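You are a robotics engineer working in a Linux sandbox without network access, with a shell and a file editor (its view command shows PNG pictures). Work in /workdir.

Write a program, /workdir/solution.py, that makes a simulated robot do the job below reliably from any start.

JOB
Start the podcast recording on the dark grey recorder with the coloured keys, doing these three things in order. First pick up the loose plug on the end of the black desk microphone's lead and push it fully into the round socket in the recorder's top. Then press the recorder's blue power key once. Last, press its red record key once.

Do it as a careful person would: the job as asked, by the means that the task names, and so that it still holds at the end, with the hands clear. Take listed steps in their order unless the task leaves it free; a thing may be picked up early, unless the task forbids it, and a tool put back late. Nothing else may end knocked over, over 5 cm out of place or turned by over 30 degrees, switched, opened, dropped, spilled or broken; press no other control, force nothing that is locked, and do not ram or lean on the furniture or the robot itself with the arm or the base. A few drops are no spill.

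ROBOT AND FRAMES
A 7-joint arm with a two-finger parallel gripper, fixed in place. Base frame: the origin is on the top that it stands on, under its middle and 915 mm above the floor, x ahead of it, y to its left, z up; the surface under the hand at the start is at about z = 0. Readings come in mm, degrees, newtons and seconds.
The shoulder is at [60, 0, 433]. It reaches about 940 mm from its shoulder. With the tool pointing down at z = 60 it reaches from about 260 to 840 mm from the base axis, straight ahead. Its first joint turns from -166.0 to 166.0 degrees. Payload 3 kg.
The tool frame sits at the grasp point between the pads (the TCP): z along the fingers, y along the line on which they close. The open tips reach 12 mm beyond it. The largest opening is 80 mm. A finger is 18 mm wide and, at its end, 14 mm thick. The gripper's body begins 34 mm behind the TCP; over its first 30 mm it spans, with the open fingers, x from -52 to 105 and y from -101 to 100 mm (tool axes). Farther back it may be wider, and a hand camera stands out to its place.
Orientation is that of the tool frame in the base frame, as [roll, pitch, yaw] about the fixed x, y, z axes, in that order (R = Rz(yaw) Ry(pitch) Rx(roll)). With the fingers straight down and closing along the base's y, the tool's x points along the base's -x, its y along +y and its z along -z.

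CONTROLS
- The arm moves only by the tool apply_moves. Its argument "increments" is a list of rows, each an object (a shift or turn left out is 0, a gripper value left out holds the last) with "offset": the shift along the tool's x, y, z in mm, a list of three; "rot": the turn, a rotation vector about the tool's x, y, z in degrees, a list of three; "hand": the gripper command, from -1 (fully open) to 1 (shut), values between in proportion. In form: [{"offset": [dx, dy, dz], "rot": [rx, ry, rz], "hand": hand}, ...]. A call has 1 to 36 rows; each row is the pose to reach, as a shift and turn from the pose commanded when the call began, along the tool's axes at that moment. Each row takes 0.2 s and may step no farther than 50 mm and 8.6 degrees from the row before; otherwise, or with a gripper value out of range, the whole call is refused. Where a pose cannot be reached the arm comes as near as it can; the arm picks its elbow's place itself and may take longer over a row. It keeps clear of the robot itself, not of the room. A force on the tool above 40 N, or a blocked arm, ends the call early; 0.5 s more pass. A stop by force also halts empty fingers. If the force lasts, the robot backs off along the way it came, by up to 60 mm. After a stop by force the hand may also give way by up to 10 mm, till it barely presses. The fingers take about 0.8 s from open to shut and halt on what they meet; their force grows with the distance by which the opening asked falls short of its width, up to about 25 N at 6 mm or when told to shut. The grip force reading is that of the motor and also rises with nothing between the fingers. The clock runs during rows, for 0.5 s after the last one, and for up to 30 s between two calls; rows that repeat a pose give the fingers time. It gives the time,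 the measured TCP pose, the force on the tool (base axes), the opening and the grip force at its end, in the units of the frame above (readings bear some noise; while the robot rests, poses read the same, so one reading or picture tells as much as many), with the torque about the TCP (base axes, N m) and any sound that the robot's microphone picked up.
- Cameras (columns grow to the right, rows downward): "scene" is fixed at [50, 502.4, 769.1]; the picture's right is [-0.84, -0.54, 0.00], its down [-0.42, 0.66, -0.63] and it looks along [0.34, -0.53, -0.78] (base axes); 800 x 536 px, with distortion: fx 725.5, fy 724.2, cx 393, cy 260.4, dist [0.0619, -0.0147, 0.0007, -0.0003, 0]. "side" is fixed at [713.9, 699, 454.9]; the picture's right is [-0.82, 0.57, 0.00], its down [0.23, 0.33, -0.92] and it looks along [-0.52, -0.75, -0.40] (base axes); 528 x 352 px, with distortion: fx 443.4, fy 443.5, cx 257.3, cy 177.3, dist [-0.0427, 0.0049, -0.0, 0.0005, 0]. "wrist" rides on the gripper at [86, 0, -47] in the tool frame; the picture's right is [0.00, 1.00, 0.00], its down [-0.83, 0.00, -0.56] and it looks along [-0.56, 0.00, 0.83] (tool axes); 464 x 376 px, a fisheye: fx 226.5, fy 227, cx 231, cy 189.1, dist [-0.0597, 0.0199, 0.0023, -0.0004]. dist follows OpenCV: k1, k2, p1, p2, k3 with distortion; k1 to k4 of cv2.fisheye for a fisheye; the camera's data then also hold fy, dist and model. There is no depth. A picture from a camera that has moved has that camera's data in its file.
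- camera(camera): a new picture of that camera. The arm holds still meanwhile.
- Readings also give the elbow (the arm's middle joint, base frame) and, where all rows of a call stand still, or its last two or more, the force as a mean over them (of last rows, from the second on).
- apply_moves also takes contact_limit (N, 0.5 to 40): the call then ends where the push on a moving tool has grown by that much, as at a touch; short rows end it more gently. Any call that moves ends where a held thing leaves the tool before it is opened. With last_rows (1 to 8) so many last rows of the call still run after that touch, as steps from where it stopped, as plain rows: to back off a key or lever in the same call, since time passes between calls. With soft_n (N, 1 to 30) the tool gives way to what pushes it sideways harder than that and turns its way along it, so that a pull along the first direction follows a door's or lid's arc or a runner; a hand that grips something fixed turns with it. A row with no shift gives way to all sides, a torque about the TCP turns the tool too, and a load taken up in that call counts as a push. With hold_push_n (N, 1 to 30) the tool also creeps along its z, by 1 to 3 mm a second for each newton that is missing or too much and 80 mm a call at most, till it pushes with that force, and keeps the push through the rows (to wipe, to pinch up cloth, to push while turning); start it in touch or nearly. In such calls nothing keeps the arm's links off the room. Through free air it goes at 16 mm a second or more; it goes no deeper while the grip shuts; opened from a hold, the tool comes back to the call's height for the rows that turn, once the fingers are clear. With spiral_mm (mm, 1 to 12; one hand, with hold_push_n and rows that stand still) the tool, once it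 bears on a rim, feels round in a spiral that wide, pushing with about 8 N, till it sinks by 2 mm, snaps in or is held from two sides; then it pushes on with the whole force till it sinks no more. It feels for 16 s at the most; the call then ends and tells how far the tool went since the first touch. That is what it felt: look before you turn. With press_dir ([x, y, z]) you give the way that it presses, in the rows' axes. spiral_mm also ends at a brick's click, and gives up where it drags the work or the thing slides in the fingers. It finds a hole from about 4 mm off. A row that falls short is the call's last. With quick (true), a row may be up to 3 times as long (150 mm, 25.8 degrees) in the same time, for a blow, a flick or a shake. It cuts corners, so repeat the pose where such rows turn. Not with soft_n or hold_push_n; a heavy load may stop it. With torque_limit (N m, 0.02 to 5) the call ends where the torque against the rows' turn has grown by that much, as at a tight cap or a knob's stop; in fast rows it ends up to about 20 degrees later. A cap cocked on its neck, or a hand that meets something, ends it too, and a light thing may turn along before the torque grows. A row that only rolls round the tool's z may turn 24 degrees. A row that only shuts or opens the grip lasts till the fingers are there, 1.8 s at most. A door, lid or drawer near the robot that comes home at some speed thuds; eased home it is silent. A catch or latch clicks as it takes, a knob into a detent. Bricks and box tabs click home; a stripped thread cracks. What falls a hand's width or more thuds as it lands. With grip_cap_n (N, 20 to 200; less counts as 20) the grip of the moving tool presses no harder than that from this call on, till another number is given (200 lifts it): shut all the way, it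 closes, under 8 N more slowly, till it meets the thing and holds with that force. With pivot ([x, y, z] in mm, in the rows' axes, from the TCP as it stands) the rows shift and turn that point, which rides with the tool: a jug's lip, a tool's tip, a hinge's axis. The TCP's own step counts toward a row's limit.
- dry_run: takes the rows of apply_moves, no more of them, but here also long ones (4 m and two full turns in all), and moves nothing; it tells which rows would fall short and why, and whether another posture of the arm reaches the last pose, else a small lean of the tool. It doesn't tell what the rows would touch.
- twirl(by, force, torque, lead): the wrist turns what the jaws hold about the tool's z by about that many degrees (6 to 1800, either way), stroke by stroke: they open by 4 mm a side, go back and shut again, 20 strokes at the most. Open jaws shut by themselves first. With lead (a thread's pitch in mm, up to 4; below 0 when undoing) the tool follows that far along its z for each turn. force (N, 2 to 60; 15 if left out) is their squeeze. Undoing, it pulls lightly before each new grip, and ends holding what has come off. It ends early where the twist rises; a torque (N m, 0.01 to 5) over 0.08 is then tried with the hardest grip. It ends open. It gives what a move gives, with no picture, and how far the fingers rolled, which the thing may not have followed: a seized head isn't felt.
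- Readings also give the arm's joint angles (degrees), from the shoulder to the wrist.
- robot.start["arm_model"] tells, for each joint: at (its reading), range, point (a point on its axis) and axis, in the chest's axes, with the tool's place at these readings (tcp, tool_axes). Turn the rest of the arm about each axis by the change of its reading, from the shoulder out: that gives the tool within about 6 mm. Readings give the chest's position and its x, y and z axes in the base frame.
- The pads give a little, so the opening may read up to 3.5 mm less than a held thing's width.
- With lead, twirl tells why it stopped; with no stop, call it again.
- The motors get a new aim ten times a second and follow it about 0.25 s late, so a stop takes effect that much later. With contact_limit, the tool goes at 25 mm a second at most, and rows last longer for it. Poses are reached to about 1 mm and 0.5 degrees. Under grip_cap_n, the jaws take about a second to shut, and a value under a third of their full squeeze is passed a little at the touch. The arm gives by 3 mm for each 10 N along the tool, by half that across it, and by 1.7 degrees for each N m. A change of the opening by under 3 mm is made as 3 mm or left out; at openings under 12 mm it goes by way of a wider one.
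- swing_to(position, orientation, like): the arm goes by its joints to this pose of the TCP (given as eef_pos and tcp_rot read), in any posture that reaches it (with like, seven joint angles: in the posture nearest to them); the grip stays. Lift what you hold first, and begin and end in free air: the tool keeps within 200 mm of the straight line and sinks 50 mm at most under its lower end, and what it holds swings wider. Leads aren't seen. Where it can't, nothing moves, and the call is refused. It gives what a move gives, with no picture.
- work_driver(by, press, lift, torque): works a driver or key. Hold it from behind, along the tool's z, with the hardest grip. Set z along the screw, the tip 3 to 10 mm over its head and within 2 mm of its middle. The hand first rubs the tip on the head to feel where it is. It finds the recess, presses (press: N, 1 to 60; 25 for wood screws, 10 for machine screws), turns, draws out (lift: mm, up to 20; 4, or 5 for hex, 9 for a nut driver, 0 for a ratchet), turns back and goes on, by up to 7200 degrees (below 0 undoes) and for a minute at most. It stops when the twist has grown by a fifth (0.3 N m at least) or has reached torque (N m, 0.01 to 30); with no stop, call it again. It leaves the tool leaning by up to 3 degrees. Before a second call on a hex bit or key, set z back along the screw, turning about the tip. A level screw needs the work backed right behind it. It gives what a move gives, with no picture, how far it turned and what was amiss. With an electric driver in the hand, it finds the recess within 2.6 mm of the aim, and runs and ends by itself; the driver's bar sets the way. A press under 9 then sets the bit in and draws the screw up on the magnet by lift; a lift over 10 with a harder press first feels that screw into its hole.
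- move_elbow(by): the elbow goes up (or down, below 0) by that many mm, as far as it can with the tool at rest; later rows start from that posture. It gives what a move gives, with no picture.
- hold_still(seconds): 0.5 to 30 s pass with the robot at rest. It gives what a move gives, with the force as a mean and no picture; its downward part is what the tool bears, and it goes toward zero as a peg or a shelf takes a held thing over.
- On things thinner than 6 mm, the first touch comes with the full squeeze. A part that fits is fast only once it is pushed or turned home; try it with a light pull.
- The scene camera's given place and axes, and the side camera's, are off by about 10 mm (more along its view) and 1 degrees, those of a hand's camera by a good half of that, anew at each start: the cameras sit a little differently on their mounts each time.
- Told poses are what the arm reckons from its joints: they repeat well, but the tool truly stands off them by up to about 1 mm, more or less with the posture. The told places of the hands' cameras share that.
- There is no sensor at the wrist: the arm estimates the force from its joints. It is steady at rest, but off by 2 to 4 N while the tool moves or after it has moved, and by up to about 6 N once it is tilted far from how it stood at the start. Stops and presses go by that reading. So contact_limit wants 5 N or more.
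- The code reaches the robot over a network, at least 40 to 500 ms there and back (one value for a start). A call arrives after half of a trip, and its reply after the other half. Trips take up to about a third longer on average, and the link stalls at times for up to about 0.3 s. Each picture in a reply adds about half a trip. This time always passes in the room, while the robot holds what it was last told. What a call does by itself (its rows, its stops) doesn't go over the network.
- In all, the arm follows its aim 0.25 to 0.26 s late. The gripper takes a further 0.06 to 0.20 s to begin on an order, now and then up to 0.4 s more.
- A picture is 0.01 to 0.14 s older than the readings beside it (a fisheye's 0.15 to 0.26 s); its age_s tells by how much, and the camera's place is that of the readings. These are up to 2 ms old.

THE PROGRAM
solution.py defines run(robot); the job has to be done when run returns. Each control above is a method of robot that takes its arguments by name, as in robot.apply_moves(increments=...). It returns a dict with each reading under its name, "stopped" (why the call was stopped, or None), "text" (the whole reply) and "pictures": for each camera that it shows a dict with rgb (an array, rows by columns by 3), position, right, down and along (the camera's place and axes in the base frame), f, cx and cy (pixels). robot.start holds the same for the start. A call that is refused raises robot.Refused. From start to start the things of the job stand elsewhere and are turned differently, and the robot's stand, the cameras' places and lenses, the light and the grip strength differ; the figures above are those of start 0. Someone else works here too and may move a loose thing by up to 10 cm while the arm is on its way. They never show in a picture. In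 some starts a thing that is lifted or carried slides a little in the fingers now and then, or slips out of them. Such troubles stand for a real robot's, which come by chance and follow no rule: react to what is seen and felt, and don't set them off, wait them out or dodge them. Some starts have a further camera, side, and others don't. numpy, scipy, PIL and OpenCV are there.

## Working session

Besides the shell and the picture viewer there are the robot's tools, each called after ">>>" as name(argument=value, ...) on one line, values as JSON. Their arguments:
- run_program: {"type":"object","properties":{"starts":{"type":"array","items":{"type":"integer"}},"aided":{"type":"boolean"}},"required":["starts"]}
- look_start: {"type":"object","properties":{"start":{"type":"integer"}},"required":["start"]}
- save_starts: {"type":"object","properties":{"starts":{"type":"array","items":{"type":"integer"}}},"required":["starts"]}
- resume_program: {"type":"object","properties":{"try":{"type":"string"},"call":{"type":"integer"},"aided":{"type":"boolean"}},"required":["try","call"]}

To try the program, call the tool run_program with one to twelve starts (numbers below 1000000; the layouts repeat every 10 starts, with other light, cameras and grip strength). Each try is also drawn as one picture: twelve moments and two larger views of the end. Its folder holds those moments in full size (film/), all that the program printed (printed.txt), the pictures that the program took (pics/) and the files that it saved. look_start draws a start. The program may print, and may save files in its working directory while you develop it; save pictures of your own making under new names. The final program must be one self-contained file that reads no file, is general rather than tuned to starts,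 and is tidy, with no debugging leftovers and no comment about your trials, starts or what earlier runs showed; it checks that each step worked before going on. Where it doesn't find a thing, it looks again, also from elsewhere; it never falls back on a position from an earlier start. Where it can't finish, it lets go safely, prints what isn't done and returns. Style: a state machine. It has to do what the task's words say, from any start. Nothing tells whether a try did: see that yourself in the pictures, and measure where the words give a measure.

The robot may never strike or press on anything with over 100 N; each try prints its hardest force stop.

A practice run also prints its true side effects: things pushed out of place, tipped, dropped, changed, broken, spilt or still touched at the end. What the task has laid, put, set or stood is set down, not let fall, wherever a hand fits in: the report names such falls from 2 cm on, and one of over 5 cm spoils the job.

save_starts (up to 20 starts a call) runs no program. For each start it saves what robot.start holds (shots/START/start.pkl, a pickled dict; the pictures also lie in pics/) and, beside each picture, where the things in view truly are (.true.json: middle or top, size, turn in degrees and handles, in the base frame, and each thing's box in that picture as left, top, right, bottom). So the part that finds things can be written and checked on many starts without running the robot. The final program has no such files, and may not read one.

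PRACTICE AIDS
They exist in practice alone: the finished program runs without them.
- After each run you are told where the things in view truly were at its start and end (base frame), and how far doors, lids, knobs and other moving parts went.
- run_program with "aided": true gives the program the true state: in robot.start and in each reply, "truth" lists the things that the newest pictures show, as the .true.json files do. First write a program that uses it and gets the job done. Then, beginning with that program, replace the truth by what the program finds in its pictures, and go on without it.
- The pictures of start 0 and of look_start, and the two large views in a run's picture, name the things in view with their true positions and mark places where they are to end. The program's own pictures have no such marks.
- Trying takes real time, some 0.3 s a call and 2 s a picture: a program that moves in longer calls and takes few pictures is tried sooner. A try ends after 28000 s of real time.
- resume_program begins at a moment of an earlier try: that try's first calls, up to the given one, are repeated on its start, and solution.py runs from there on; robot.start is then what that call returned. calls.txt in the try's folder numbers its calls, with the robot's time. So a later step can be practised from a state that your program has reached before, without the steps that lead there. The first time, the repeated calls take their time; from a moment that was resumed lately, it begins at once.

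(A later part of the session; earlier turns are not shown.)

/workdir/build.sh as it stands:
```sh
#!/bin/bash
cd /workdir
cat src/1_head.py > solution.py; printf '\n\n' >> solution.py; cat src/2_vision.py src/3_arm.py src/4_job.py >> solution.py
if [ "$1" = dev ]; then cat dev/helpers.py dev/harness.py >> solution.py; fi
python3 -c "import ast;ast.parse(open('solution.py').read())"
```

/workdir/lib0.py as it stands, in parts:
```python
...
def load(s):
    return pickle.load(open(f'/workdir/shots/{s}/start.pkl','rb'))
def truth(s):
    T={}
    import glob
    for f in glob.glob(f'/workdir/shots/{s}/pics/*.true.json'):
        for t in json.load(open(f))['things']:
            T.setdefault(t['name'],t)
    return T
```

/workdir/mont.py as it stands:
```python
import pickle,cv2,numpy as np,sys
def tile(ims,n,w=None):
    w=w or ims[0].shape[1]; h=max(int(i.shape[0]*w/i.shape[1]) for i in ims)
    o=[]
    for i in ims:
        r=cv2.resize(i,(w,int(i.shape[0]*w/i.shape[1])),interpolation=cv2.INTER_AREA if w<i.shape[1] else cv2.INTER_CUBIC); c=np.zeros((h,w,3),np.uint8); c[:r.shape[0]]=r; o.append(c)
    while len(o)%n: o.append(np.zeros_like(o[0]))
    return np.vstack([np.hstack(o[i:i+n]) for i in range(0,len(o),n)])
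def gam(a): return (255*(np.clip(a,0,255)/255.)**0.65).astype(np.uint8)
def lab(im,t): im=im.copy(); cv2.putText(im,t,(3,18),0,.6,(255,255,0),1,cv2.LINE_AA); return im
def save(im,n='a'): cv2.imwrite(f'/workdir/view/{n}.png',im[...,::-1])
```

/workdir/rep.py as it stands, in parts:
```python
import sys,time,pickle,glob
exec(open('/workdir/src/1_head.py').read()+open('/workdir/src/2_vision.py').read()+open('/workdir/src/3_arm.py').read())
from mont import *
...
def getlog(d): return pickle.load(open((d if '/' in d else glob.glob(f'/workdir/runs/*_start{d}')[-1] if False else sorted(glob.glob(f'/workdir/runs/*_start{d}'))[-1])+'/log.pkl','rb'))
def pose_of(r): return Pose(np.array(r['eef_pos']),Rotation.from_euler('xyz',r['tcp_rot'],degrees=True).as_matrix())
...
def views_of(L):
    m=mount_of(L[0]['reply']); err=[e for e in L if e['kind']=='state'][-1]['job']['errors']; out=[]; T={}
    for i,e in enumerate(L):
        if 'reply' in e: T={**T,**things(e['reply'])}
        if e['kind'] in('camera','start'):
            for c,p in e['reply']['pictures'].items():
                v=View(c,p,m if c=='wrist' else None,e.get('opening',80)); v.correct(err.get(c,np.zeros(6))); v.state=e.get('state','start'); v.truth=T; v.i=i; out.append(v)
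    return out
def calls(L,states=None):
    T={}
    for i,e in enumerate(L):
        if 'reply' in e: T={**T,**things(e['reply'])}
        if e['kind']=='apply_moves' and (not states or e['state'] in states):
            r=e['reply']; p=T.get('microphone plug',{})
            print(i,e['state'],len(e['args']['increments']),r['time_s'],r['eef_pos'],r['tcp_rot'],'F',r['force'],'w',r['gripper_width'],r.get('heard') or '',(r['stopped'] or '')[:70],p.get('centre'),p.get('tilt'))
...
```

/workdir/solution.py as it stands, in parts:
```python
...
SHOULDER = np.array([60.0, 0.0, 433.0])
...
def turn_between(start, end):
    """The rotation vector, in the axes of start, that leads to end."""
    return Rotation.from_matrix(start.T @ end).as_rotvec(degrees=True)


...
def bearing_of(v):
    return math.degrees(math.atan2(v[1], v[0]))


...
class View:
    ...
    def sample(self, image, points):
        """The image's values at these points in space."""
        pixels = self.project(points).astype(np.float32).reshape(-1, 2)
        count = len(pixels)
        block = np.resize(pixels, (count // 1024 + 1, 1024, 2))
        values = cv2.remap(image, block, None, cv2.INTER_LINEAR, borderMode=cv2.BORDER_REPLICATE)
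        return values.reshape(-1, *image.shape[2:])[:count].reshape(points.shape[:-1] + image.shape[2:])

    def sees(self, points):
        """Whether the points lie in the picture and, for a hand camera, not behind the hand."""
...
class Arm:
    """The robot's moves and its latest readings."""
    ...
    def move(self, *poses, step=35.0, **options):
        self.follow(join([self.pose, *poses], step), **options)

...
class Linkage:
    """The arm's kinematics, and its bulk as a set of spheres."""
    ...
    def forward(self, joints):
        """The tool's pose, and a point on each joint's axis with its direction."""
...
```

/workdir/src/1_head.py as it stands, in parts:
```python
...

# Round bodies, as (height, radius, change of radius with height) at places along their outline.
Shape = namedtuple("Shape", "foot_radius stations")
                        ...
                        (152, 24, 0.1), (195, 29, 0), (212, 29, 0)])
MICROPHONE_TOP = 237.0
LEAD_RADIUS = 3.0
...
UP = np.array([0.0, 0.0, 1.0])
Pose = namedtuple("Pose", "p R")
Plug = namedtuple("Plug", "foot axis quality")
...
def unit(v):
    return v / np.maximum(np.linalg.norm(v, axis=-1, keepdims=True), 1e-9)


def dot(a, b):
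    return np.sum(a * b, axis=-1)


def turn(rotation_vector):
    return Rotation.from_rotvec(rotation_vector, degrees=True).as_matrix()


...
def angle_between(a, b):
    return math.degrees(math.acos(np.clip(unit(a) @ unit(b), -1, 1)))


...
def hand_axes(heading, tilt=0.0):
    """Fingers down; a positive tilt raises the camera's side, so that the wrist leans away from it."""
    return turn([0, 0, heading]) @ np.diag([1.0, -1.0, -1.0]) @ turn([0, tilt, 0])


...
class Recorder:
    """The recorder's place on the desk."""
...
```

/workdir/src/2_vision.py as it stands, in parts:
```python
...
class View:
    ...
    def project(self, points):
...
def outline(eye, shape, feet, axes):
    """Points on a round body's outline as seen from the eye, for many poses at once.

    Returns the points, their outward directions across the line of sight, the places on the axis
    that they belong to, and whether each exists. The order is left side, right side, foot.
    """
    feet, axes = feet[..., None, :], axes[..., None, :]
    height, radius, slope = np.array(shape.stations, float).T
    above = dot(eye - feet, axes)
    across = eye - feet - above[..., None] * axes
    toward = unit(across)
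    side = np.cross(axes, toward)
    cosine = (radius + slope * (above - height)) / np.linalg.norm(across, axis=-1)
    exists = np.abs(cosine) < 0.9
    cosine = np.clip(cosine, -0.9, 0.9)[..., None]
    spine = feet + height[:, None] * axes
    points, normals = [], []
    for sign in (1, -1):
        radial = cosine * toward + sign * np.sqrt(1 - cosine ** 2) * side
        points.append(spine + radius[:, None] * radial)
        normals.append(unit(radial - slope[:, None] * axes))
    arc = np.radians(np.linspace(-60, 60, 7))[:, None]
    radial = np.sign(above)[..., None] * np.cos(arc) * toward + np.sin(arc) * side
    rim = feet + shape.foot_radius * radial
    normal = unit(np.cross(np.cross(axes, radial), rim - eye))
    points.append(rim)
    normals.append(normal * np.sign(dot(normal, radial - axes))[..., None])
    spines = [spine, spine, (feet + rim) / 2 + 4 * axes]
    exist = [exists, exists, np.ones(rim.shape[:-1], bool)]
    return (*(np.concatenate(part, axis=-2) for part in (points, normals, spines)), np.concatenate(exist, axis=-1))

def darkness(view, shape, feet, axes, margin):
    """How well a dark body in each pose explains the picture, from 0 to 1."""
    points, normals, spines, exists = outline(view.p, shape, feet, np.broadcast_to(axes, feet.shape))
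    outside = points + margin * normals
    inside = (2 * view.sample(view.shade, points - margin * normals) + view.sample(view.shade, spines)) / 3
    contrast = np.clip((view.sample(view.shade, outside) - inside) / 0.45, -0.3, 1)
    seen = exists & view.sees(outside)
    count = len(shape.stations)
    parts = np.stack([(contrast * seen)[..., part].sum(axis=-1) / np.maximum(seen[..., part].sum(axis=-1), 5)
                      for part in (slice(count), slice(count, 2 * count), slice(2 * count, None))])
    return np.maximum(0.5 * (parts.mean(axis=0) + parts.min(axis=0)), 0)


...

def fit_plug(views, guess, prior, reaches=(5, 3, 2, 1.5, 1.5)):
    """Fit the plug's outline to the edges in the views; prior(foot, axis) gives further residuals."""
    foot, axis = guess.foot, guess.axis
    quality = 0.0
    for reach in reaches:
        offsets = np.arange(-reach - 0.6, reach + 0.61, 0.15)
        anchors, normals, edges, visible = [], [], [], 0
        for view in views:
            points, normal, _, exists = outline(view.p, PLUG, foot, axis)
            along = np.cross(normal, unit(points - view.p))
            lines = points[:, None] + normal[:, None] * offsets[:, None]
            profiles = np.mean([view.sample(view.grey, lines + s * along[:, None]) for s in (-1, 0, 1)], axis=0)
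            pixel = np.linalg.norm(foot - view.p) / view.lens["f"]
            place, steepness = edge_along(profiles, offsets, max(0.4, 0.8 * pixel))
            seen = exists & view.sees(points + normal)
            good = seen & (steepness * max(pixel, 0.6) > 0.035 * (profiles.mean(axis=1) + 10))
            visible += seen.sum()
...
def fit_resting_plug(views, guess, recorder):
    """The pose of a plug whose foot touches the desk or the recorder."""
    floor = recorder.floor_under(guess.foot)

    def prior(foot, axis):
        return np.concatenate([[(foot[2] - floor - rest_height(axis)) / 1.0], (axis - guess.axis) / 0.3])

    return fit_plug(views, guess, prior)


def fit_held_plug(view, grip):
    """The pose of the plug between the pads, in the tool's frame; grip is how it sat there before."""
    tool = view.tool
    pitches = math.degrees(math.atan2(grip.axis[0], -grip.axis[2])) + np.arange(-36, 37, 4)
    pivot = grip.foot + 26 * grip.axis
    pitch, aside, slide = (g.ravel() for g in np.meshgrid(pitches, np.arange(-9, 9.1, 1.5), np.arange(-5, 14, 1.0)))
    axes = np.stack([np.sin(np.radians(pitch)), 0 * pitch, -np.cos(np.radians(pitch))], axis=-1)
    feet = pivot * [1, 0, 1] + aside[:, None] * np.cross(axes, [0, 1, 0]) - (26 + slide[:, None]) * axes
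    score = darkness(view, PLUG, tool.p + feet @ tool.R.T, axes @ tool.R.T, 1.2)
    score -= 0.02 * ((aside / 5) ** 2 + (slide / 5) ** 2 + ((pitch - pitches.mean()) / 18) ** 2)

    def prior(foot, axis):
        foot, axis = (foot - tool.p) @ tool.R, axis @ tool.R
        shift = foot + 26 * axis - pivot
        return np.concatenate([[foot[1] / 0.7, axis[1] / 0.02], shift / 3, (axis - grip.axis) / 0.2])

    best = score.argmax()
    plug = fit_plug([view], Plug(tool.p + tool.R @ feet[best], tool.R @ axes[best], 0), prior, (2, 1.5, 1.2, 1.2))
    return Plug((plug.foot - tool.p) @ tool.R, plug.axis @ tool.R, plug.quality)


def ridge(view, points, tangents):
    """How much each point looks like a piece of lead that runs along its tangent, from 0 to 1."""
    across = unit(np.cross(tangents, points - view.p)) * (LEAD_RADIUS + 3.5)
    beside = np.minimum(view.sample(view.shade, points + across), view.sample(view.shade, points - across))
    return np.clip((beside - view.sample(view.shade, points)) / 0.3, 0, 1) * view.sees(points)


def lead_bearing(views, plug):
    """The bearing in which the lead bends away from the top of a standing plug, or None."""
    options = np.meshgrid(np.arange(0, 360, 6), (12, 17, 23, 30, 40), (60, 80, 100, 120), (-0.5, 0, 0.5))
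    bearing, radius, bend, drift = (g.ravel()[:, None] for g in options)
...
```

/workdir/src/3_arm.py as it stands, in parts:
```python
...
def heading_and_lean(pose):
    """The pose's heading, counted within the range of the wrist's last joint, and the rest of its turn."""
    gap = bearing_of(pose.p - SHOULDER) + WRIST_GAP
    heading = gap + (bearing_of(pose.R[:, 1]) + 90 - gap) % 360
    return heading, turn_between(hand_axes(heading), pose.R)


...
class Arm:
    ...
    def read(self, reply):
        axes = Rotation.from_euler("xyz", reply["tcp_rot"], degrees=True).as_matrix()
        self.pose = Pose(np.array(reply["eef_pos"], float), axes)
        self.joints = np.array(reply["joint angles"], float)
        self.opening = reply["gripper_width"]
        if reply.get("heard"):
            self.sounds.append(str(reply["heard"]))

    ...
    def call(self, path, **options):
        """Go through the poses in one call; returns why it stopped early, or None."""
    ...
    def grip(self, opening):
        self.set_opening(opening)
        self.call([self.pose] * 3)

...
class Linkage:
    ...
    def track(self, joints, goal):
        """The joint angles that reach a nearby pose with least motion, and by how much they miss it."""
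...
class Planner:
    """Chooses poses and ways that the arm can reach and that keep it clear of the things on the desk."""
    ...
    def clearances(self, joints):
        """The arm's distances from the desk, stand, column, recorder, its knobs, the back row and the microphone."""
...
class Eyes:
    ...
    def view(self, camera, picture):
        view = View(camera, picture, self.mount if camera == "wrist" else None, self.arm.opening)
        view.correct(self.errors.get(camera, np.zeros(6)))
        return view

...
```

View /workdir/view/a.png

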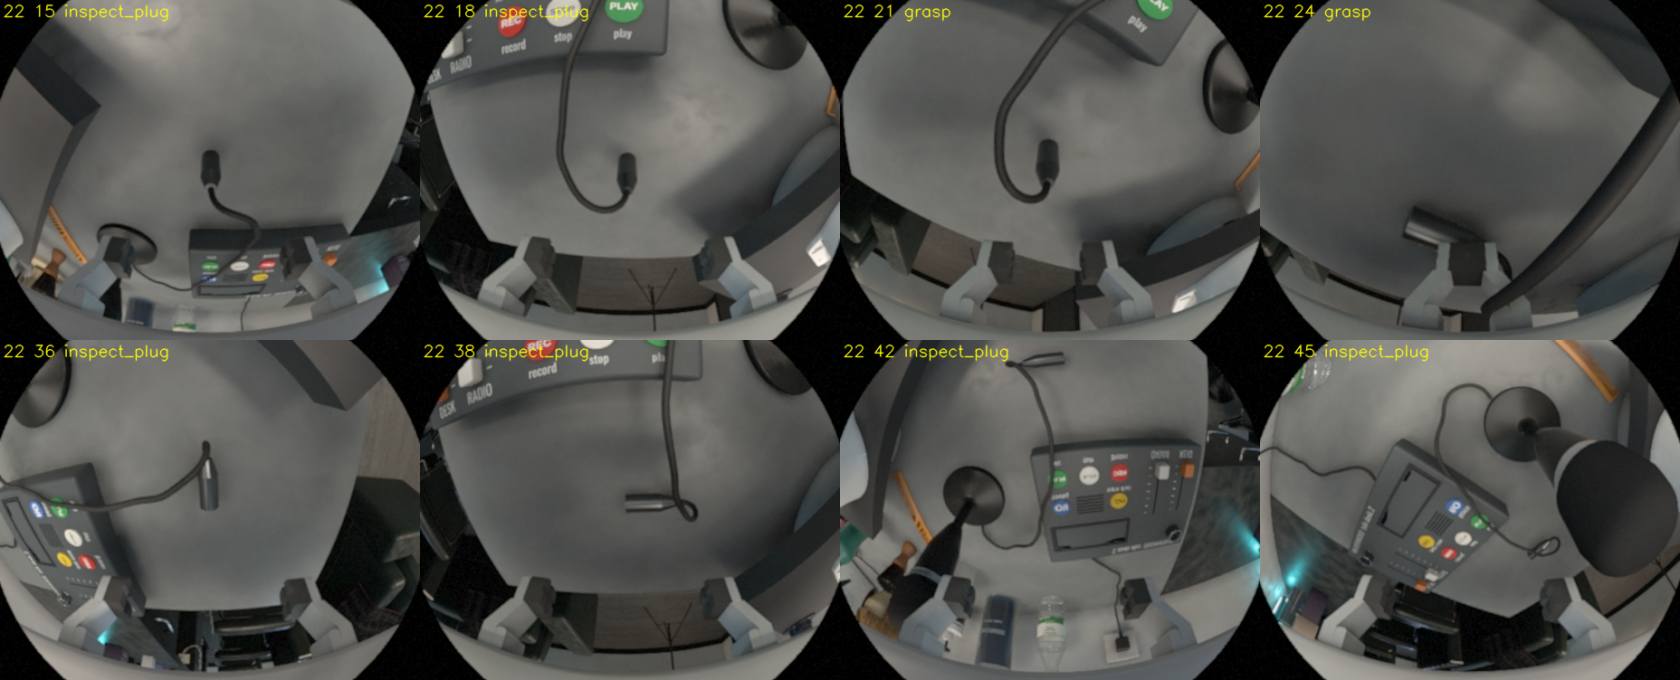

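```bash
cd /workdir && python3 - <<'EOF'
s=open('rep.py').read()
import re
s=re.sub(r"def getlog.*\n","def getlog(d): return pickle.load(open(d+'/log.pkl' if '/' in d else sorted(glob.glob(f'/workdir/runs/*_start{d}/log.pkl'))[-1],'rb'))\n",s)
s=s.replace("def calls(","""class FakeArm: pass
def planner_at(L,i):
    a=FakeArm(); r=[e['reply'] for e in L[:i+1] if 'reply' in e and 'eef_pos' in e['reply']][-1]; a.pose=pose_of(r); a.joints=np.array(r['joint angles']); a.opening=r['gripper_width']
    P=Planner(a,L[0]['reply']); j=[e for e in L if e['kind']=='state' and e['name']=='survey'][-1]['job']; P.recorder=Recorder(*j['rec'][1:]); P.microphone=j['mic']; return P
def calls(""")
open('rep.py','w').write(s)
EOF
cat > t9.py <<'EOF'
from rep import *
for s in (21,22,28):
    L=getlog(str(s)); prev=0
    for i,e in enumerate(L):
        if e['kind']=='apply_moves' and len(e['args']['increments'])>6 and i<29:
            P=planner_at(L,prev); q=P.arm.joints; p0=P.arm.pose
            for r in e['args']['increments']: q,m=P.linkage.track(q,Pose(p0.p+p0.R@r['offset'],p0.R@turn(r['rot'])))
            print(s,i,e['state'][:7],np.array(e['reply']['eef_pos']).round(),np.array(e['reply']['joint angles']).round(),'pred err',np.abs(q-e['reply']['joint angles']).max().round())
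        if e['kind']=='apply_moves': prev=i
L=getlog('27'); calls(L); P=planner_at(L,len(L)); print(P.arm.joints,P.microphone,[e['job']['candidates'] for e in L if e['kind']=='state' and e['name']=='find_plug'])
for h in range(-180,180,30):
    g=Pose(np.array([240,165,31.]),hand_axes(h)); q=np.array([40,30,0,160,0,0,0.]); 
    hh=heading_and_lean(g)[0]; q[6]=-(hh-180-42.5)
    for k in range(6): q,m=P.linkage.track(q,g)
    print(h,q.round(),round(m),P.clearances(q).round())
EOF
python3 t9.py | sed 's/np.float64//g; s/array//g' | cut -c1-250
```

```text
21 3 survey [356. 169. 285.] [ 22. -17.   1. 160.  26.  47.  48.] pred err 0.0
21 5 survey [500. 180. 168.] [ 31.  18.  -8. 141.   6.  20. 113.] pred err 4.0
21 7 survey [514. 130. 168.] [  5.  20.  10. 138.   1.  30.  27.] pred err 1.0
21 8 survey [525.  86. 167.] [  0.  21.  11. 134. -26.  38. -26.] pred err 1.0
21 10 survey [385. 122. 169.] [ -5.   6.  23. 164. -11.  10. -38.] pred err 2.0
21 14 inspect [239. 234. 136.] [ 45.  11.  -3. 170. -38.  -1.  28.] pred err 2.0
21 16 inspect [268. 236. 134.] [ 15.  14.  20. 163. -56.   6. -51.] pred err 1.0
21 19 grasp [256. 242. 117.] [ 37.  18.  10. 169.  -3. -10.   6.] pred err 6.0
21 21 grasp [253. 249.  34.] [ 43.  39.   6. 160.   0. -22.   5.] pred err 0.0
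21 26 carry [260. 224.  80.] [ 39.  28.   5. 167.  -2. -18.   3.] pred err 1.0
21 28 carry [335. 209. 230.] [   9.   16.   33.  134.  163.  -32. -170.] pred err 161.0
22 1 find_re [391. 219. 289.] [ 12. -12.  23. 156.   8.  36.  28.] pred err 0.0
22 3 survey [332. 189. 285.] [ 12. -19.  17. 161.  32.  50.  44.] pred err 0.0
22 5 survey [450. 207. 168.] [ 16.  15.  10. 148.  -9.  17. 107.] pred err 2.0
22 7 survey [486. 119. 167.] [-13.  20.  29. 139. -34.  39. -18.] pred err 1.0
22 9 survey [350. 162. 168.] [-17.   6.  40. 167. -21.  10. -23.] pred err 2.0
22 13 inspect [287. 198. 210.] [-12. -20.  67. 171.  48.  25.   4.] pred err 1.0
22 14 inspect [236. 225. 135.] [-48. -26. 123. 164.  86.  22.  35.] pred err 8.0
22 16 inspect [252. 211. 150.] [-57. -15. 124. 167.  74.  13. -51.] pred err 2.0
22 17 inspect [267. 197. 134.] [ -74.  -18.  138.  164.   80.   12. -151.] pred err 7.0
22 20 grasp [253. 211. 117.] [ -73.  -24.  140.  161.   92.   16. -184.] pred err 11.0
22 22 grasp [252. 212.  31.] [ -65.  -52.  140.  151.  115.   35. -194.] pred err 12.0
28 5 survey [178. 366. 168.] [ 61.   9.   9. 158.  -7.  13. 109.] pred err 2.0
28 7 survey [264. 319. 166.] [ 33.  12.  24. 151. -30.  32. -18.] pred err 0.0
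28 9 survey [151. 309. 168.] [  22.    5.   45.  168.  -24.    9. -108.] pred err 4.0
28 13 inspect [100. 382. 158.] [ 54.  13.  24. 157. -25.  13. -20.] pred err 1.0
28 14 inspect [ 58. 442. 134.] [ 77.  22.  10. 146. -17.  13.  42.] pred err 1.0
28 16 inspect [ 86. 449. 135.] [ 54.  25.  26. 143. -38.  18. -36.] pred err 1.0
28 19 grasp [ 65. 453. 117.] [ 66.  27.  16. 143. -39.  10. -15.] pred err 1.0
28 21 grasp [ 64. 459.  33.] [ 79.  42.   2. 134. -46.   0.  -8.] pred err 0.0
28 26 carry [ 72. 436.  81.] [ 73.  32.   7. 143. -46.   2. -10.] pred err 1.0
28 28 carry [180. 347. 236.] [ 32.  -9.  43. 162.  15.  25. -61.] pred err 7.0
1 find_recorder 9 2.6 [353.5, 122.5, 331.4] [-180.0, -0.1, -179.9] F [0.1, -0.4, -0.4] w 79.9   [240.0, 165.0, 25.0] 0
3 survey 7 4.7 [287.9, 91.6, 285.5] [-180.0, -20.1, 154.5] F [1.2, -0.1, 0.7] w 79.9   [240.0, 165.0, 25.0] 0
5 survey 13 8.8 [427.6, 103.3, 168.6] [179.9, -0.2, 85.2] F [-0.1, -0.4, -0.3] w 79.9   [240.0, 165.0, 25.0] 0
7 survey 12 12.2 [439.0, 56.1, 168.1] [-179.9, -7.9, 165.8] F [-0.2, -0.9, 0.2] w 79.9   [240.0, 165.0, 25.0] 0
8 survey 13 15.4 [449.2, 12.7, 167.1] [-179.9, -15.1, -120.0] F [0.3, -0.5, 1.2] w 79.9   [240.0, 165.0, 25.0] 0
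10 survey 16 20.1 [383.5, 53.3, 217.4] [180.0, 0.1, -25.6] F [-0.1, -1.1, -0.1] w 79.9   [240.0, 165.0, 25.0] 0
[  13.9   -8.9   -5.2  169.1   -2.2   19.9 -143.5] [ 248.9 -111.3    0. ] [[(([240.9, 164.7,   0. ]), ([0., 0., 1.]), (6.893071764991397)), (([460.9, -15.3,  43. ]), ([0., 0., 1.]), (2.770364435691209)), (([404.9, -71.3,  43. ]), ([0., 0., 1.]), (2.2
-180 [ 42.  42.   0. 167.   0. -29.  42.] 0 [ 65. -10.  19.  50. 126. 338. 145.]
-150 [ 42.  42.   0. 167.   0. -29.  12.] 0 [ 65.  -5.  19.  38.  96. 323. 145.]
-120 [ 42.  42.   0. 167.   0. -29. -18.] 0 [ 65.  -4.  19.  38.  74. 323. 145.]
-90 [ 42.  42.   0. 167.   0. -29. -48.] 0 [ 65.  -6.  19.  50.  74. 338. 142.]
-60 [ 42.  42.   0. 167.   0. -29. -78.] 0 [ 65.  -4.  19.  36. 100. 321. 145.]
-30 [  42.   42.    0.  167.    0.  -29. -108.] 0 [ 65.  22.  19.  36.  71. 321. 145.]
0 [  42.   42.    0.  167.    0.  -29. -138.] 0 [ 65.  43.  19.  50.  73. 338. 145.]
30 [  42.   42.    0.  167.    0.  -29. -168.] 0 [ 65.  27.  19.  38.  96. 323. 145.]
60 [  42.   42.    0.  167.    0.  -29. -198.] 0 [ 65.  -4.  19.  38.  74. 323. 145.]
90 [ 32.  43.  12. 167.  16. -30. 117.] 1 [ 65.  -6.  24.  50.  74. 338. 167.]
120 [ 42.  42.   0. 167.   0. -29. 102.] 0 [ 65.  -4.  19.  83. 101. 369. 145.]
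150 [ 42.  42.   0. 167.   0. -29.  72.] 0 [ 65.  -5.  19.  83. 125. 369. 145.]
```

```bash
cd /workdir && python3 -c "
from mont import *
import glob
f=sorted(glob.glob('runs/007_start27/film/*'));print(f[:2])
ims=[cv2.imread(x)[...,::-1] for x in (f[0],sorted(glob.glob('runs/007_start27/pics/*side.png'))[0])]
save(tile([gam(i) for i in ims],2,700),'b')"
```

```text
['runs/007_start27/film/00_0s.png', 'runs/007_start27/film/01_0s.png']
```

View /workdir/view/b.png

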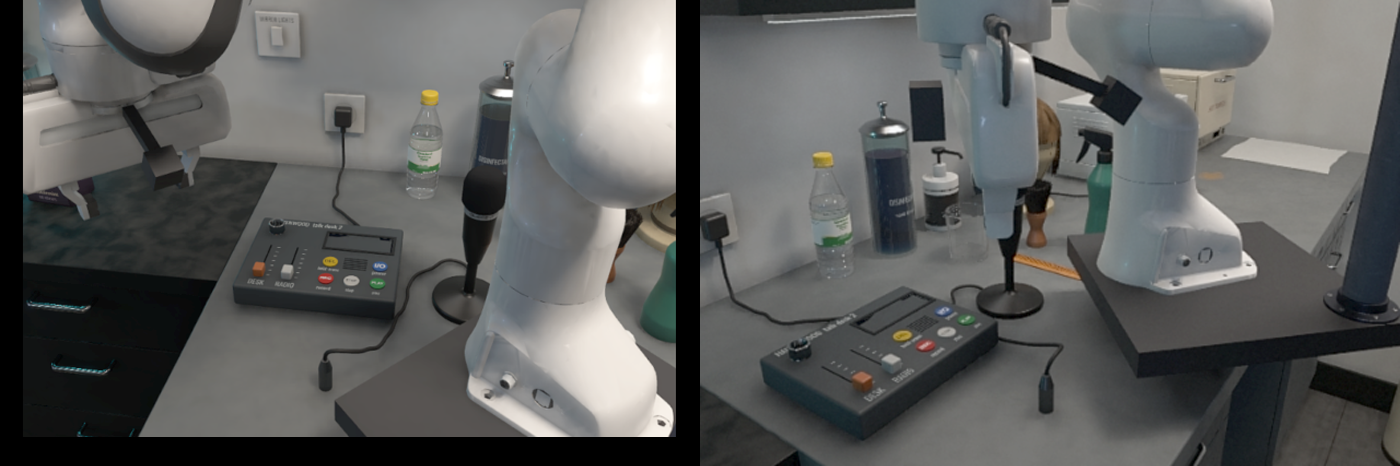

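```bash
cd /workdir && cat > t9.py <<'EOF'
from rep import *
L=getlog('25'); print(L[43]['reply']['text'][:330]); print(np.array([r['offset'] for r in L[43]['args']['increments']])[-5:].round(0).tolist())
P=planner_at(L,43)
for q4 in (174,172,168,165,160,100,63,50,40,27):
    t,p,a=P.linkage.forward(np.array([0,0,0,q4,0,0,0.])); print(q4,round(np.linalg.norm(p[4]-SHOULDER)),end='; ')
ims=[]
for s in ('27','22','28'):
    V=views_of(getlog(s)); V=[v for v in V if v.camera=='wrist' and v.state in('survey','inspect_plug')]
    X,Y=np.meshgrid(np.arange(40,220,.6),np.arange(270,90,-.6)); G=np.stack([X,Y,X*0+100],-1)
    V=sorted(V,key=lambda v:-v.sees(G).mean())[:2]
    for v in V:
        im=gam(v.sample(v.rgb,G)*1.4).copy()
        cv2.rectangle(im,(-5,int((270-215)/.6)),(int((145-40)/.6),400),(255,255,0)); ims.append(lab(im,f'{s} {v.p.round()}'))
save(tile(ims,6,300),'b')
EOF
python3 t9.py; cat > dev/x1.py <<'EOF'


def run(robot):
    arm=Arm(robot); K=Linkage(robot.start)
    def sw(p,h,t=0):
        g=Pose(np.array(p,float),hand_axes(h,t)); b=bearing_of(g.p-SHOULDER)
        q=np.array([b,10,0,145,0,25,180+b-heading_and_lean(g)[0]])
        for k in range(4): q,m=K.track(q,g)
        r=robot.swing_to(position=g.p.tolist(),orientation=Rotation.from_matrix(g.R).as_euler('xyz',degrees=True).tolist(),like=q.tolist()); arm.read(r)
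        print(r['time_s'],(arm.pose.p-g.p).round(1),turn_between(g.R,arm.pose.R).round(1),q.round(),(arm.joints-q).round(1),r['stopped'])
        r=robot.hold_still(seconds=.5); arm.read(r); print('   ',r['time_s'],(arm.pose.p-g.p).round(1))
    sw((380,220,300),180); sw((380,220,300),90); sw((380,220,300),20); sw((300,280,170),-90); sw((300,280,170),-90,25); sw((500,200,200),-135)
    arm.move(Pose(np.array([300,250,150.]),hand_axes(0))); print(arm.joints)
    r=robot.move_elbow(by=100); arm.read(r); print(r['time_s'],arm.joints,arm.pose.p,r['text'].split('\n')[-1])
EOF
./build.sh; cat dev/x1.py >> solution.py
```

```text
time_s: 76.3
eef_pos: [769.4, 303.2, 160.7]
tcp_rot: [179.7, 1.4, -126.8]
force: [0.5, -1.3, 0.1]
mean force: [0.2, -1.14, 0.03]
ft_torque: [0.23, 0.03, 0.15]
gripper_width: 79.6
finger_force: 0.0
joint angles: [8.7, 63.6, 23.3, 62.9, -23.8, 56.7, -20.5]
elbow: [368.2, 80.0, 505.9]
joints allow a turn about the tool's z of: [150
[[-44.0, -0.0, -74.0], [-44.0, -0.0, -86.0], [-45.0, -0.0, -98.0], [-45.0, -0.0, -98.0], [-45.0, -0.0, -98.0]]
174 213; 172 224; 168 247; 165 264; 160 292; 100 579; 63 684; 50 705; 40 715; 27 719; 
```

View /workdir/view/b.png

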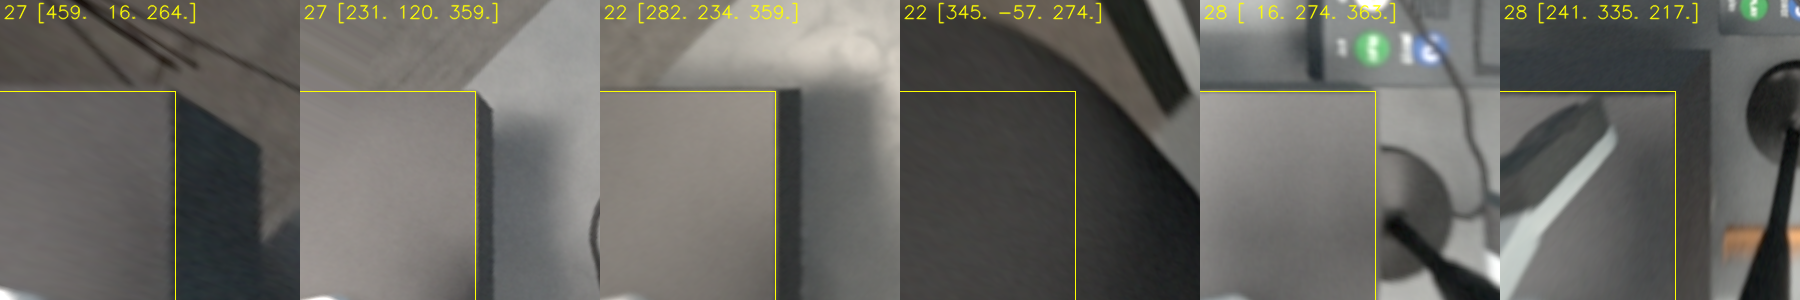

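>>> run_program(starts=[10], aided=true)

```text
start 10: the program ran to its end; ended at 33 s after 14 calls; force stops 0; side effects: none; picture: runs/008_start10/film.png
truly, at the start (base frame, mm): microphone plug middle [283.0, 266.0, 25.0], turned 177.0 degrees; podcast recorder middle [467.0, 142.0, 30.0], turned -135.0 degrees; recorder power key middle [387.0, 87.0, 44.0], slid to -0.0 (shut 0.0, open 2.0); record key middle [414.0, 173.0, 44.0], slid to -0.0 (shut 0.0, open 2.0); desk fader middle [486.0, 249.0, 51.0], slid to 0.0 (shut 0.0, open 70.0); radio fader middle [455.0, 217.0, 51.0], slid to 0.0 (shut 0.0, open 70.0); erase key middle [443.0, 144.0, 44.0], slid to -0.0 (shut 0.0, open 2.0); stop key middle [385.0, 145.0, 44.0], slid to -0.0 (shut 0.0, open 2.0); play key middle [357.0, 117.0, 44.0], slid to -0.0 (shut 0.0, open 2.0); foam windscreen middle [279.0, -3.0, 212.0], turned -135.0 degrees; desk microphone cord middle [313.0, 100.0, 23.0]; desk microphone middle [279.0, -3.0, 108.0], turned -135.0 degrees
truly, at the end (base frame, mm): microphone plug middle [283.0, 266.0, 25.0], turned 177.0 degrees; podcast recorder middle [467.0, 142.0, 30.0], turned -135.0 degrees; recorder power key middle [387.0, 87.0, 44.0], slid to -0.0 (shut 0.0, open 2.0); record key middle [414.0, 173.0, 44.0], slid to -0.0 (shut 0.0, open 2.0); stop key middle [385.0, 145.0, 44.0], slid to -0.0 (shut 0.0, open 2.0); play key middle [357.0, 117.0, 44.0], slid to -0.0 (shut 0.0, open 2.0); radio fader middle [455.0, 217.0, 51.0], slid to 0.0 (shut 0.0, open 70.0); desk microphone cord middle [313.0, 100.0, 23.0]; erase key middle [443.0, 144.0, 44.0], slid to -0.0 (shut 0.0, open 2.0); desk fader middle [486.0, 249.0, 51.0], slid to 0.0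 (shut 0.0, open 70.0); desk microphone middle [279.0, -3.0, 108.0], turned -135.0 degrees; foam windscreen middle [279.0, -3.0, 212.0], turned -135.0 degrees; tool cabinet top drawer middle [273.0, 144.0, -150.0], slid to 0.0 (shut 0.0, open 430.0); cutting comb middle [187.0, -117.0, 2.0], turned -45.0 degrees
truly, parts that move: recorder power key slides from 0 (shut) to 2 (open) mm: -0 at the start, -0 to -0 on the way, -0 at the end; record key slides from 0 (shut) to 2 (open) mm: -0 at the start, -0 to -0 on the way, -0 at the end; desk fader slides from 0 (shut) to 70 (open) mm: 0 at the start, 0 to 0 on the way, 0 at the end; radio fader slides from 0 (shut) to 70 (open) mm: 0 at the start, 0 to 0 on the way, 0 at the end; erase key slides from 0 (shut) to 2 (open) mm: -0 at the start, -0 to -0 on the way, -0 at the end; stop key slides from 0 (shut) to 2 (open) mm: -0 at the start, -0 to -0 on the way, -0 at the end; play key slides from 0 (shut) to 2 (open) mm: -0 at the start, -0 to -0 on the way, -0 at the end; tool cabinet top drawer slides from 0 (shut) to 430 (open) mm: 0 at the start, 0 to 0 on the way, 0 at the end
1.4 [ 0.1 -0.8  0.2] [-0.1 -0.1 -0.1] [ 35. -15.  -0. 157.  -0.  38.  35.] [-1.   0.1  1.   0.   0.5 -0.2 -0.5] None
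    2.6 [ 0.2 -0.5  0.1]
5.7 [0.2 0.  0. ] [0.1 0.  0.2] [ 17. -15.  18. 157.   8.  38. 117.] [ 0.3  0.1 -0.4 -0.2 -0.2  0.2  2.1] None
    6.9 [0.2 0.  0. ]
14.5 [0.  0.3 0. ] [0.1 0.1 0.1] [  35.  -15.   -0.  157.   -0.   38. -165.] [ 1.6  0.2 -1.6 -0.1 -0.5 -0.2  0.4] None
    15.7 [0.  0.2 0. ]
19.5 [-0.4  0.2 -0.3] [ 0.   0.2 -0.2] [ 49.   7.  -0. 161.  -0.  12. -41.] [-4.5  0.   3.9 -0.1 -3.   0.3  2. ] None
    20.8 [-0.2  0.2 -0.1]
22.4 [ 0.6 -0.5 -0.2] [-0.2 -0.1  0.1] [ 61.  13.  -7. 147. -19.  43. -19.] [-2.6 -0.1  2.2 -0.  -0.5  0.1  0.3] None
    23.7 [ 0.5 -0.2 -0.1]
25.6 [ 0.6 -0.1  0.2] [-0.2 -0.   0.2] [ 24.  14.  -0. 141.  -0.  25. -21.] [-0.5  0.   0.4 -0.2  0.2  0.2 -0.2] None
    26.8 [0.4 0.  0.1]
[  18.    11.3   20.2  162.7  -31.3    7.5 -111.3]
33.0 [  18.    11.3   20.2  162.7  -31.3    7.5 -111.3] [299.1 249.2 149.9] chest axes: [[1.0, 0.0, 0.0], [0.0, 1.0, 0.0], [0.0, 0.0, 1.0]]
```

```bash
cd /workdir
cat > t10.py <<'EOF'
from rep import *
ims=[]
for s in ('21','23','24','25','26','28','29'):
    V=[v for v in views_of(getlog(s)) if v.camera=='wrist' and 14<v.opening<22 and v.state in('carry','aim')][:2]
    for v in V:
        t=v.truth['microphone plug']; c=(np.array(t['centre'])-v.tool.p)@v.tool.R
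        ht=math.degrees(math.asin(v.tool.R[2,0]))
        o=np.round(v.project(v.tool.p+v.tool.R@[0,0,8])).astype(int)
        c2=cv2.resize(gam(v.lens['rgb'][o[1]-62:o[1]+70,o[0]-45:o[0]+45]*1.4),None,fx=3,fy=3,interpolation=cv2.INTER_CUBIC); ims.append(lab(c2,f"{s} t{t['tilt']} h{ht:.0f} x{c[0]:.1f} z{c[2]:.1f}"))
save(tile(ims,7,260))
EOF
python3 t10.py
```

```text
(no output)
```

View /workdir/view/a.png

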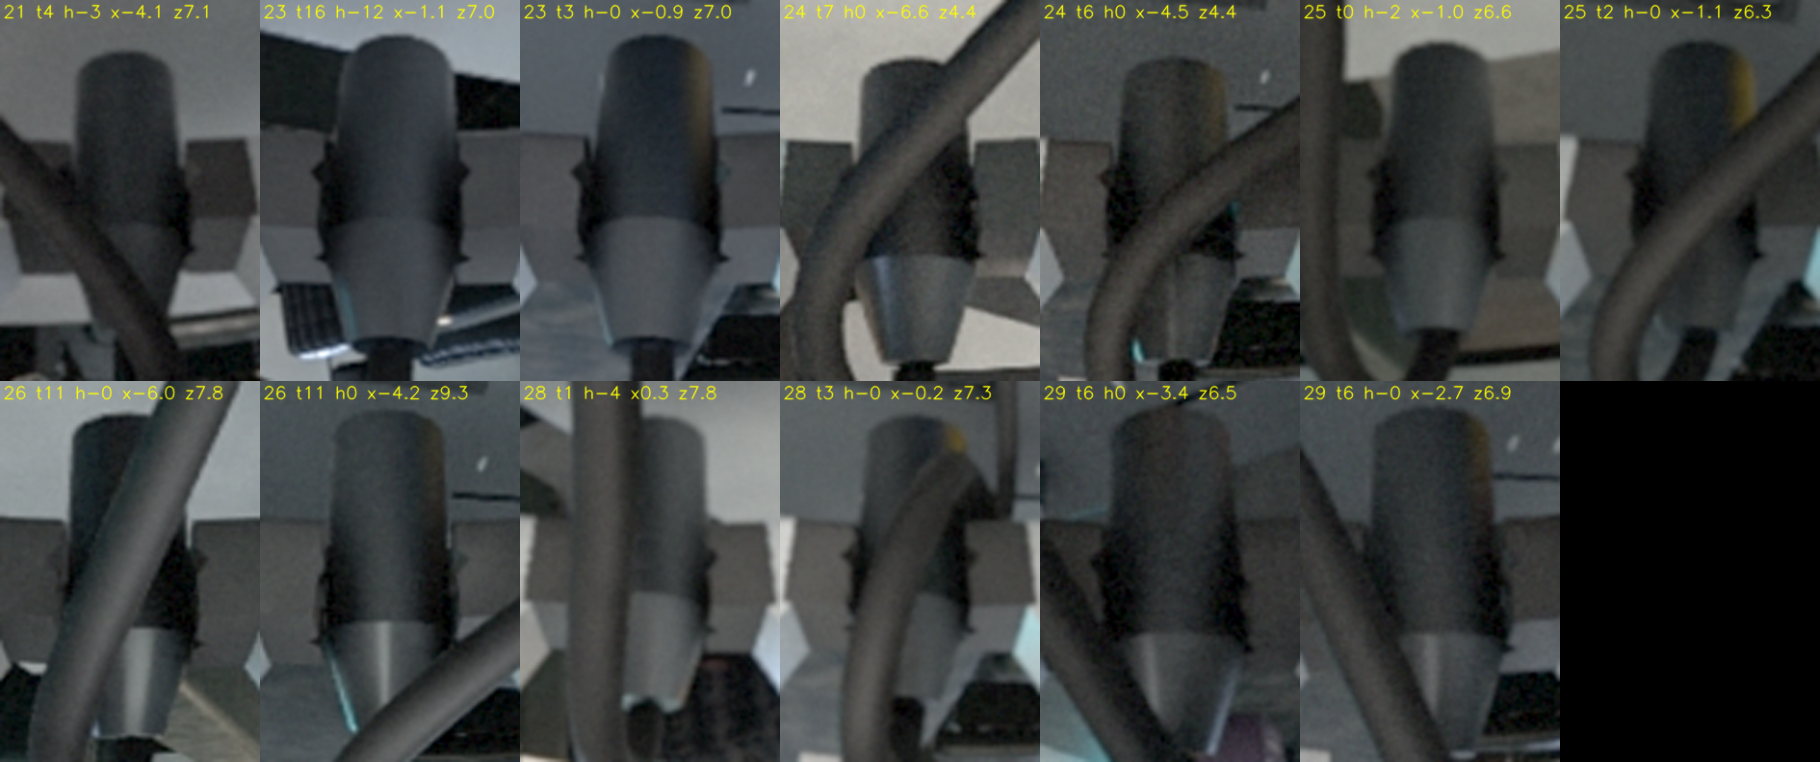

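```bash
cd /workdir && python3 - <<'EOF'
p='src/1_head.py'; s=open(p).read()
old=s[s.index("# Round bodies"):s.index("MICROPHONE_TOP")]
new='''# Round bodies: places along their sides, as (height, radius, change of radius with height), and the
# height of a shoulder above which they look lighter.
Shape = namedtuple("Shape", "foot_radius stations shoulder", defaults=[None])
PLUG_RADIUS = 9.5
PLUG_LENGTH = 50.0
PLUG_SHOULDER = 33.0
PLUG = Shape(PLUG_RADIUS, [(h, PLUG_RADIUS, 0) for h in (3, 7, 11, 15, 20, 25, 30)]
             + [(h, PLUG_RADIUS - 0.27 * (h - PLUG_SHOULDER), -0.27) for h in (37, 41, 45)])
HELD_PLUG = Shape(PLUG_RADIUS, [(h, PLUG_RADIUS, 0) for h in (2, 4, 6, 8, 10, 12, 14, 16)], PLUG_SHOULDER)
MICROPHONE = Shape(55, [(5, 55, 0), (45, 7.5, 0), (62, 7.5, 0), (100, 16, 0.2), (128, 21, 0.12),
                        (152, 24, 0.1), (195, 29, 0), (212, 29, 0)])
'''
s=s.replace(old,new); open(p,'w').write(s)
p='src/2_vision.py'; s=open(p).read()
old=s[s.index("    arc = np.radians(np.linspace(-60, 60, 7))"):s.index("def darkness")]
new='''    spines, exist = [spine, spine], [exists, exists]
    arc = np.radians(np.linspace(-60, 60, 9))[:, None]
    radial = np.sign(above)[..., None] * np.cos(arc) * toward + np.sin(arc) * side
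    for rise, outward in [(0, radial - axes)] + ([(shape.shoulder, axes)] if shape.shoulder else []):
        rim = feet + rise * axes + shape.foot_radius * radial
        normal = unit(np.cross(np.cross(axes, radial), rim - eye))
        points.append(rim)
        normals.append(normal * np.sign(dot(normal, outward))[..., None])
        spines.append(rim - 4 * normals[-1])
        exist.append(np.ones(rim.shape[:-1], bool))
    return (*(np.concatenate(part, axis=-2) for part in (points, normals, spines)), np.concatenate(exist, axis=-1))


'''
s=s.replace(old,new).replace("The order is left side, right side, foot.","The order is left side, right side, foot, shoulder.")
s=s.replace("def fit_plug(views, guess, prior, reaches=(5, 3, 2, 1.5, 1.5)):","def fit_plug(views, shape, guess, prior, reaches):").replace("outline(view.p, PLUG, foot, axis)","outline(view.p, shape, foot, axis)").replace("fit_plug(views, guess, prior)","fit_plug(views, PLUG, guess, prior, (5, 3, 2, 1.5, 1.5))")
old=s[s.index("def fit_held_plug"):s.index("def ridge")]
new='''def fit_held_plug(view, grip):
    """The pose of the plug between the pads, in the tool's frame; grip is how it sat there before."""
    tool = view.tool
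    options = np.meshgrid(np.arange(-27, 28, 3), np.arange(-9, 9.1, 1), np.arange(-4, 10, 1.0), (-1, 0, 1))
    swing, aside, slide, across = (option.ravel() for option in options)
    pitch = np.radians(pitch_of(grip) + swing)
    axes = np.stack([np.sin(pitch), 0 * pitch, -np.cos(pitch)], axis=-1)
    pivot = (grip.foot + 26 * grip.axis) * [1, 0, 1]
    feet = pivot + np.c_[aside, across, 0 * aside] - (26 + slide[:, None]) * axes
    points, normals, _, _ = outline(view.p, HELD_PLUG, tool.p + feet @ tool.R.T, axes @ tool.R.T)
    rise = view.sample(view.shade, points + 0.8 * normals) - view.sample(view.shade, points - 0.8 * normals)
    score = np.mean(np.minimum(np.where(rise > 0, rise, -0.5 * rise), 0.2) / 0.2, axis=1)
    score -= 0.015 * ((aside / 5) ** 2 + (slide / 3) ** 2 + (swing / 12) ** 2)
    best = score.argmax()

    def prior(foot, axis):
        foot, axis = (foot - tool.p) @ tool.R, axis @ tool.R
        shift = foot + 26 * axis - pivot
        return np.concatenate([[axis[1] / 0.02], shift / [4, 1, SLZ], (axis - grip.axis) / 0.2])

    guess = Plug(tool.p + tool.R @ feet[best], tool.R @ axes[best], 0)
    plug = fit_plug([view], HELD_PLUG, guess, prior, (1.2, 1, 1))
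    return Plug((plug.foot - tool.p) @ tool.R, plug.axis @ tool.R, plug.quality)


def pitch_of(grip):
    """By how much a held plug's top leans towards the hand's camera."""
    return math.degrees(math.atan2(grip.axis[0], -grip.axis[2]))


'''
s=s.replace(old,new); open(p,'w').write(s)
EOF
cat > t10.py <<'EOF'
from rep import *
D=[]
for s in ('runs/005_start20','21','23','24','25','26','28','29'):
    L=getlog(s); g=[e for e in L if e['kind']=='apply_moves' and e['state']=='grasp'][-1]['reply']
    V=[v for v in views_of(L) if v.camera=='wrist' and 14<v.opening<22 and v.state in('carry','aim','insert')][:3]
    pl=Plug(*[e for e in L if e['kind']=='state' and e['name']=='inspect_plug'][0]['job']['plug']); P=pose_of(g)
    for v in V: D.append((s[-2:],v,Plug((pl.foot-P.p)@P.R,pl.axis@P.R,0)))
for SLZ,sh in ((1,33),(3,33)):
    HELD_PLUG=HELD_PLUG._replace(shoulder=sh); print(SLZ,sh)
    for s,v,g in D:
        t=v.truth['microphone plug']; c=(np.array(t['centre'])-v.tool.p)@v.tool.R; f=fit_held_plug(v,g)
        print(s,v.state[:3],'tilt %d est %.0f pitch %.1f'%(t['tilt'],angle_between(v.tool.R@f.axis,UP),pitch_of(f)),'dc',f.foot+25*f.axis-c,'q%.2f'%f.quality, end=' | ' if v.state!='insert' else '\n')
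EOF
python3 t10.py
```

```text
1 33Traceback (most recent call last):
  File "/workdir/t10.py", line 11, in <module>
    t=v.truth['microphone plug']; c=(np.array(t['centre'])-v.tool.p)@v.tool.R; f=fit_held_plug(v,g)
                                                                                 ~~~~~~~~~~~~~^^^^^
  File "<string>", line 494, in fit_held_plug
  File "<string>", line 457, in fit_plug
    return func(*args, **kwargs)
    vector_fun = VectorFunction(
        fun_wrapped,
    ...<6 lines>...
        workers=workers
    )
    self._update_fun()
    ~~~~~~~~~~~~~~~~^^
    self.f = self.fun_wrapped(xp_copy(self.x))
             ~~~~~~~~~~~~~~~~^^^^^^^^^^^^^^^^^
    return np.atleast_1d(self.fun(x))
                         ~~~~~~~~^^^
    return self.f(x, *self.args, **self.kwargs)
           ~~~~~~^^^^^^^^^^^^^^^^^^^^^^^^^^^^^^
  File "<string>", line 450, in residuals
  File "<string>", line 491, in prior
NameError: name 'SLZ' is not defined
```

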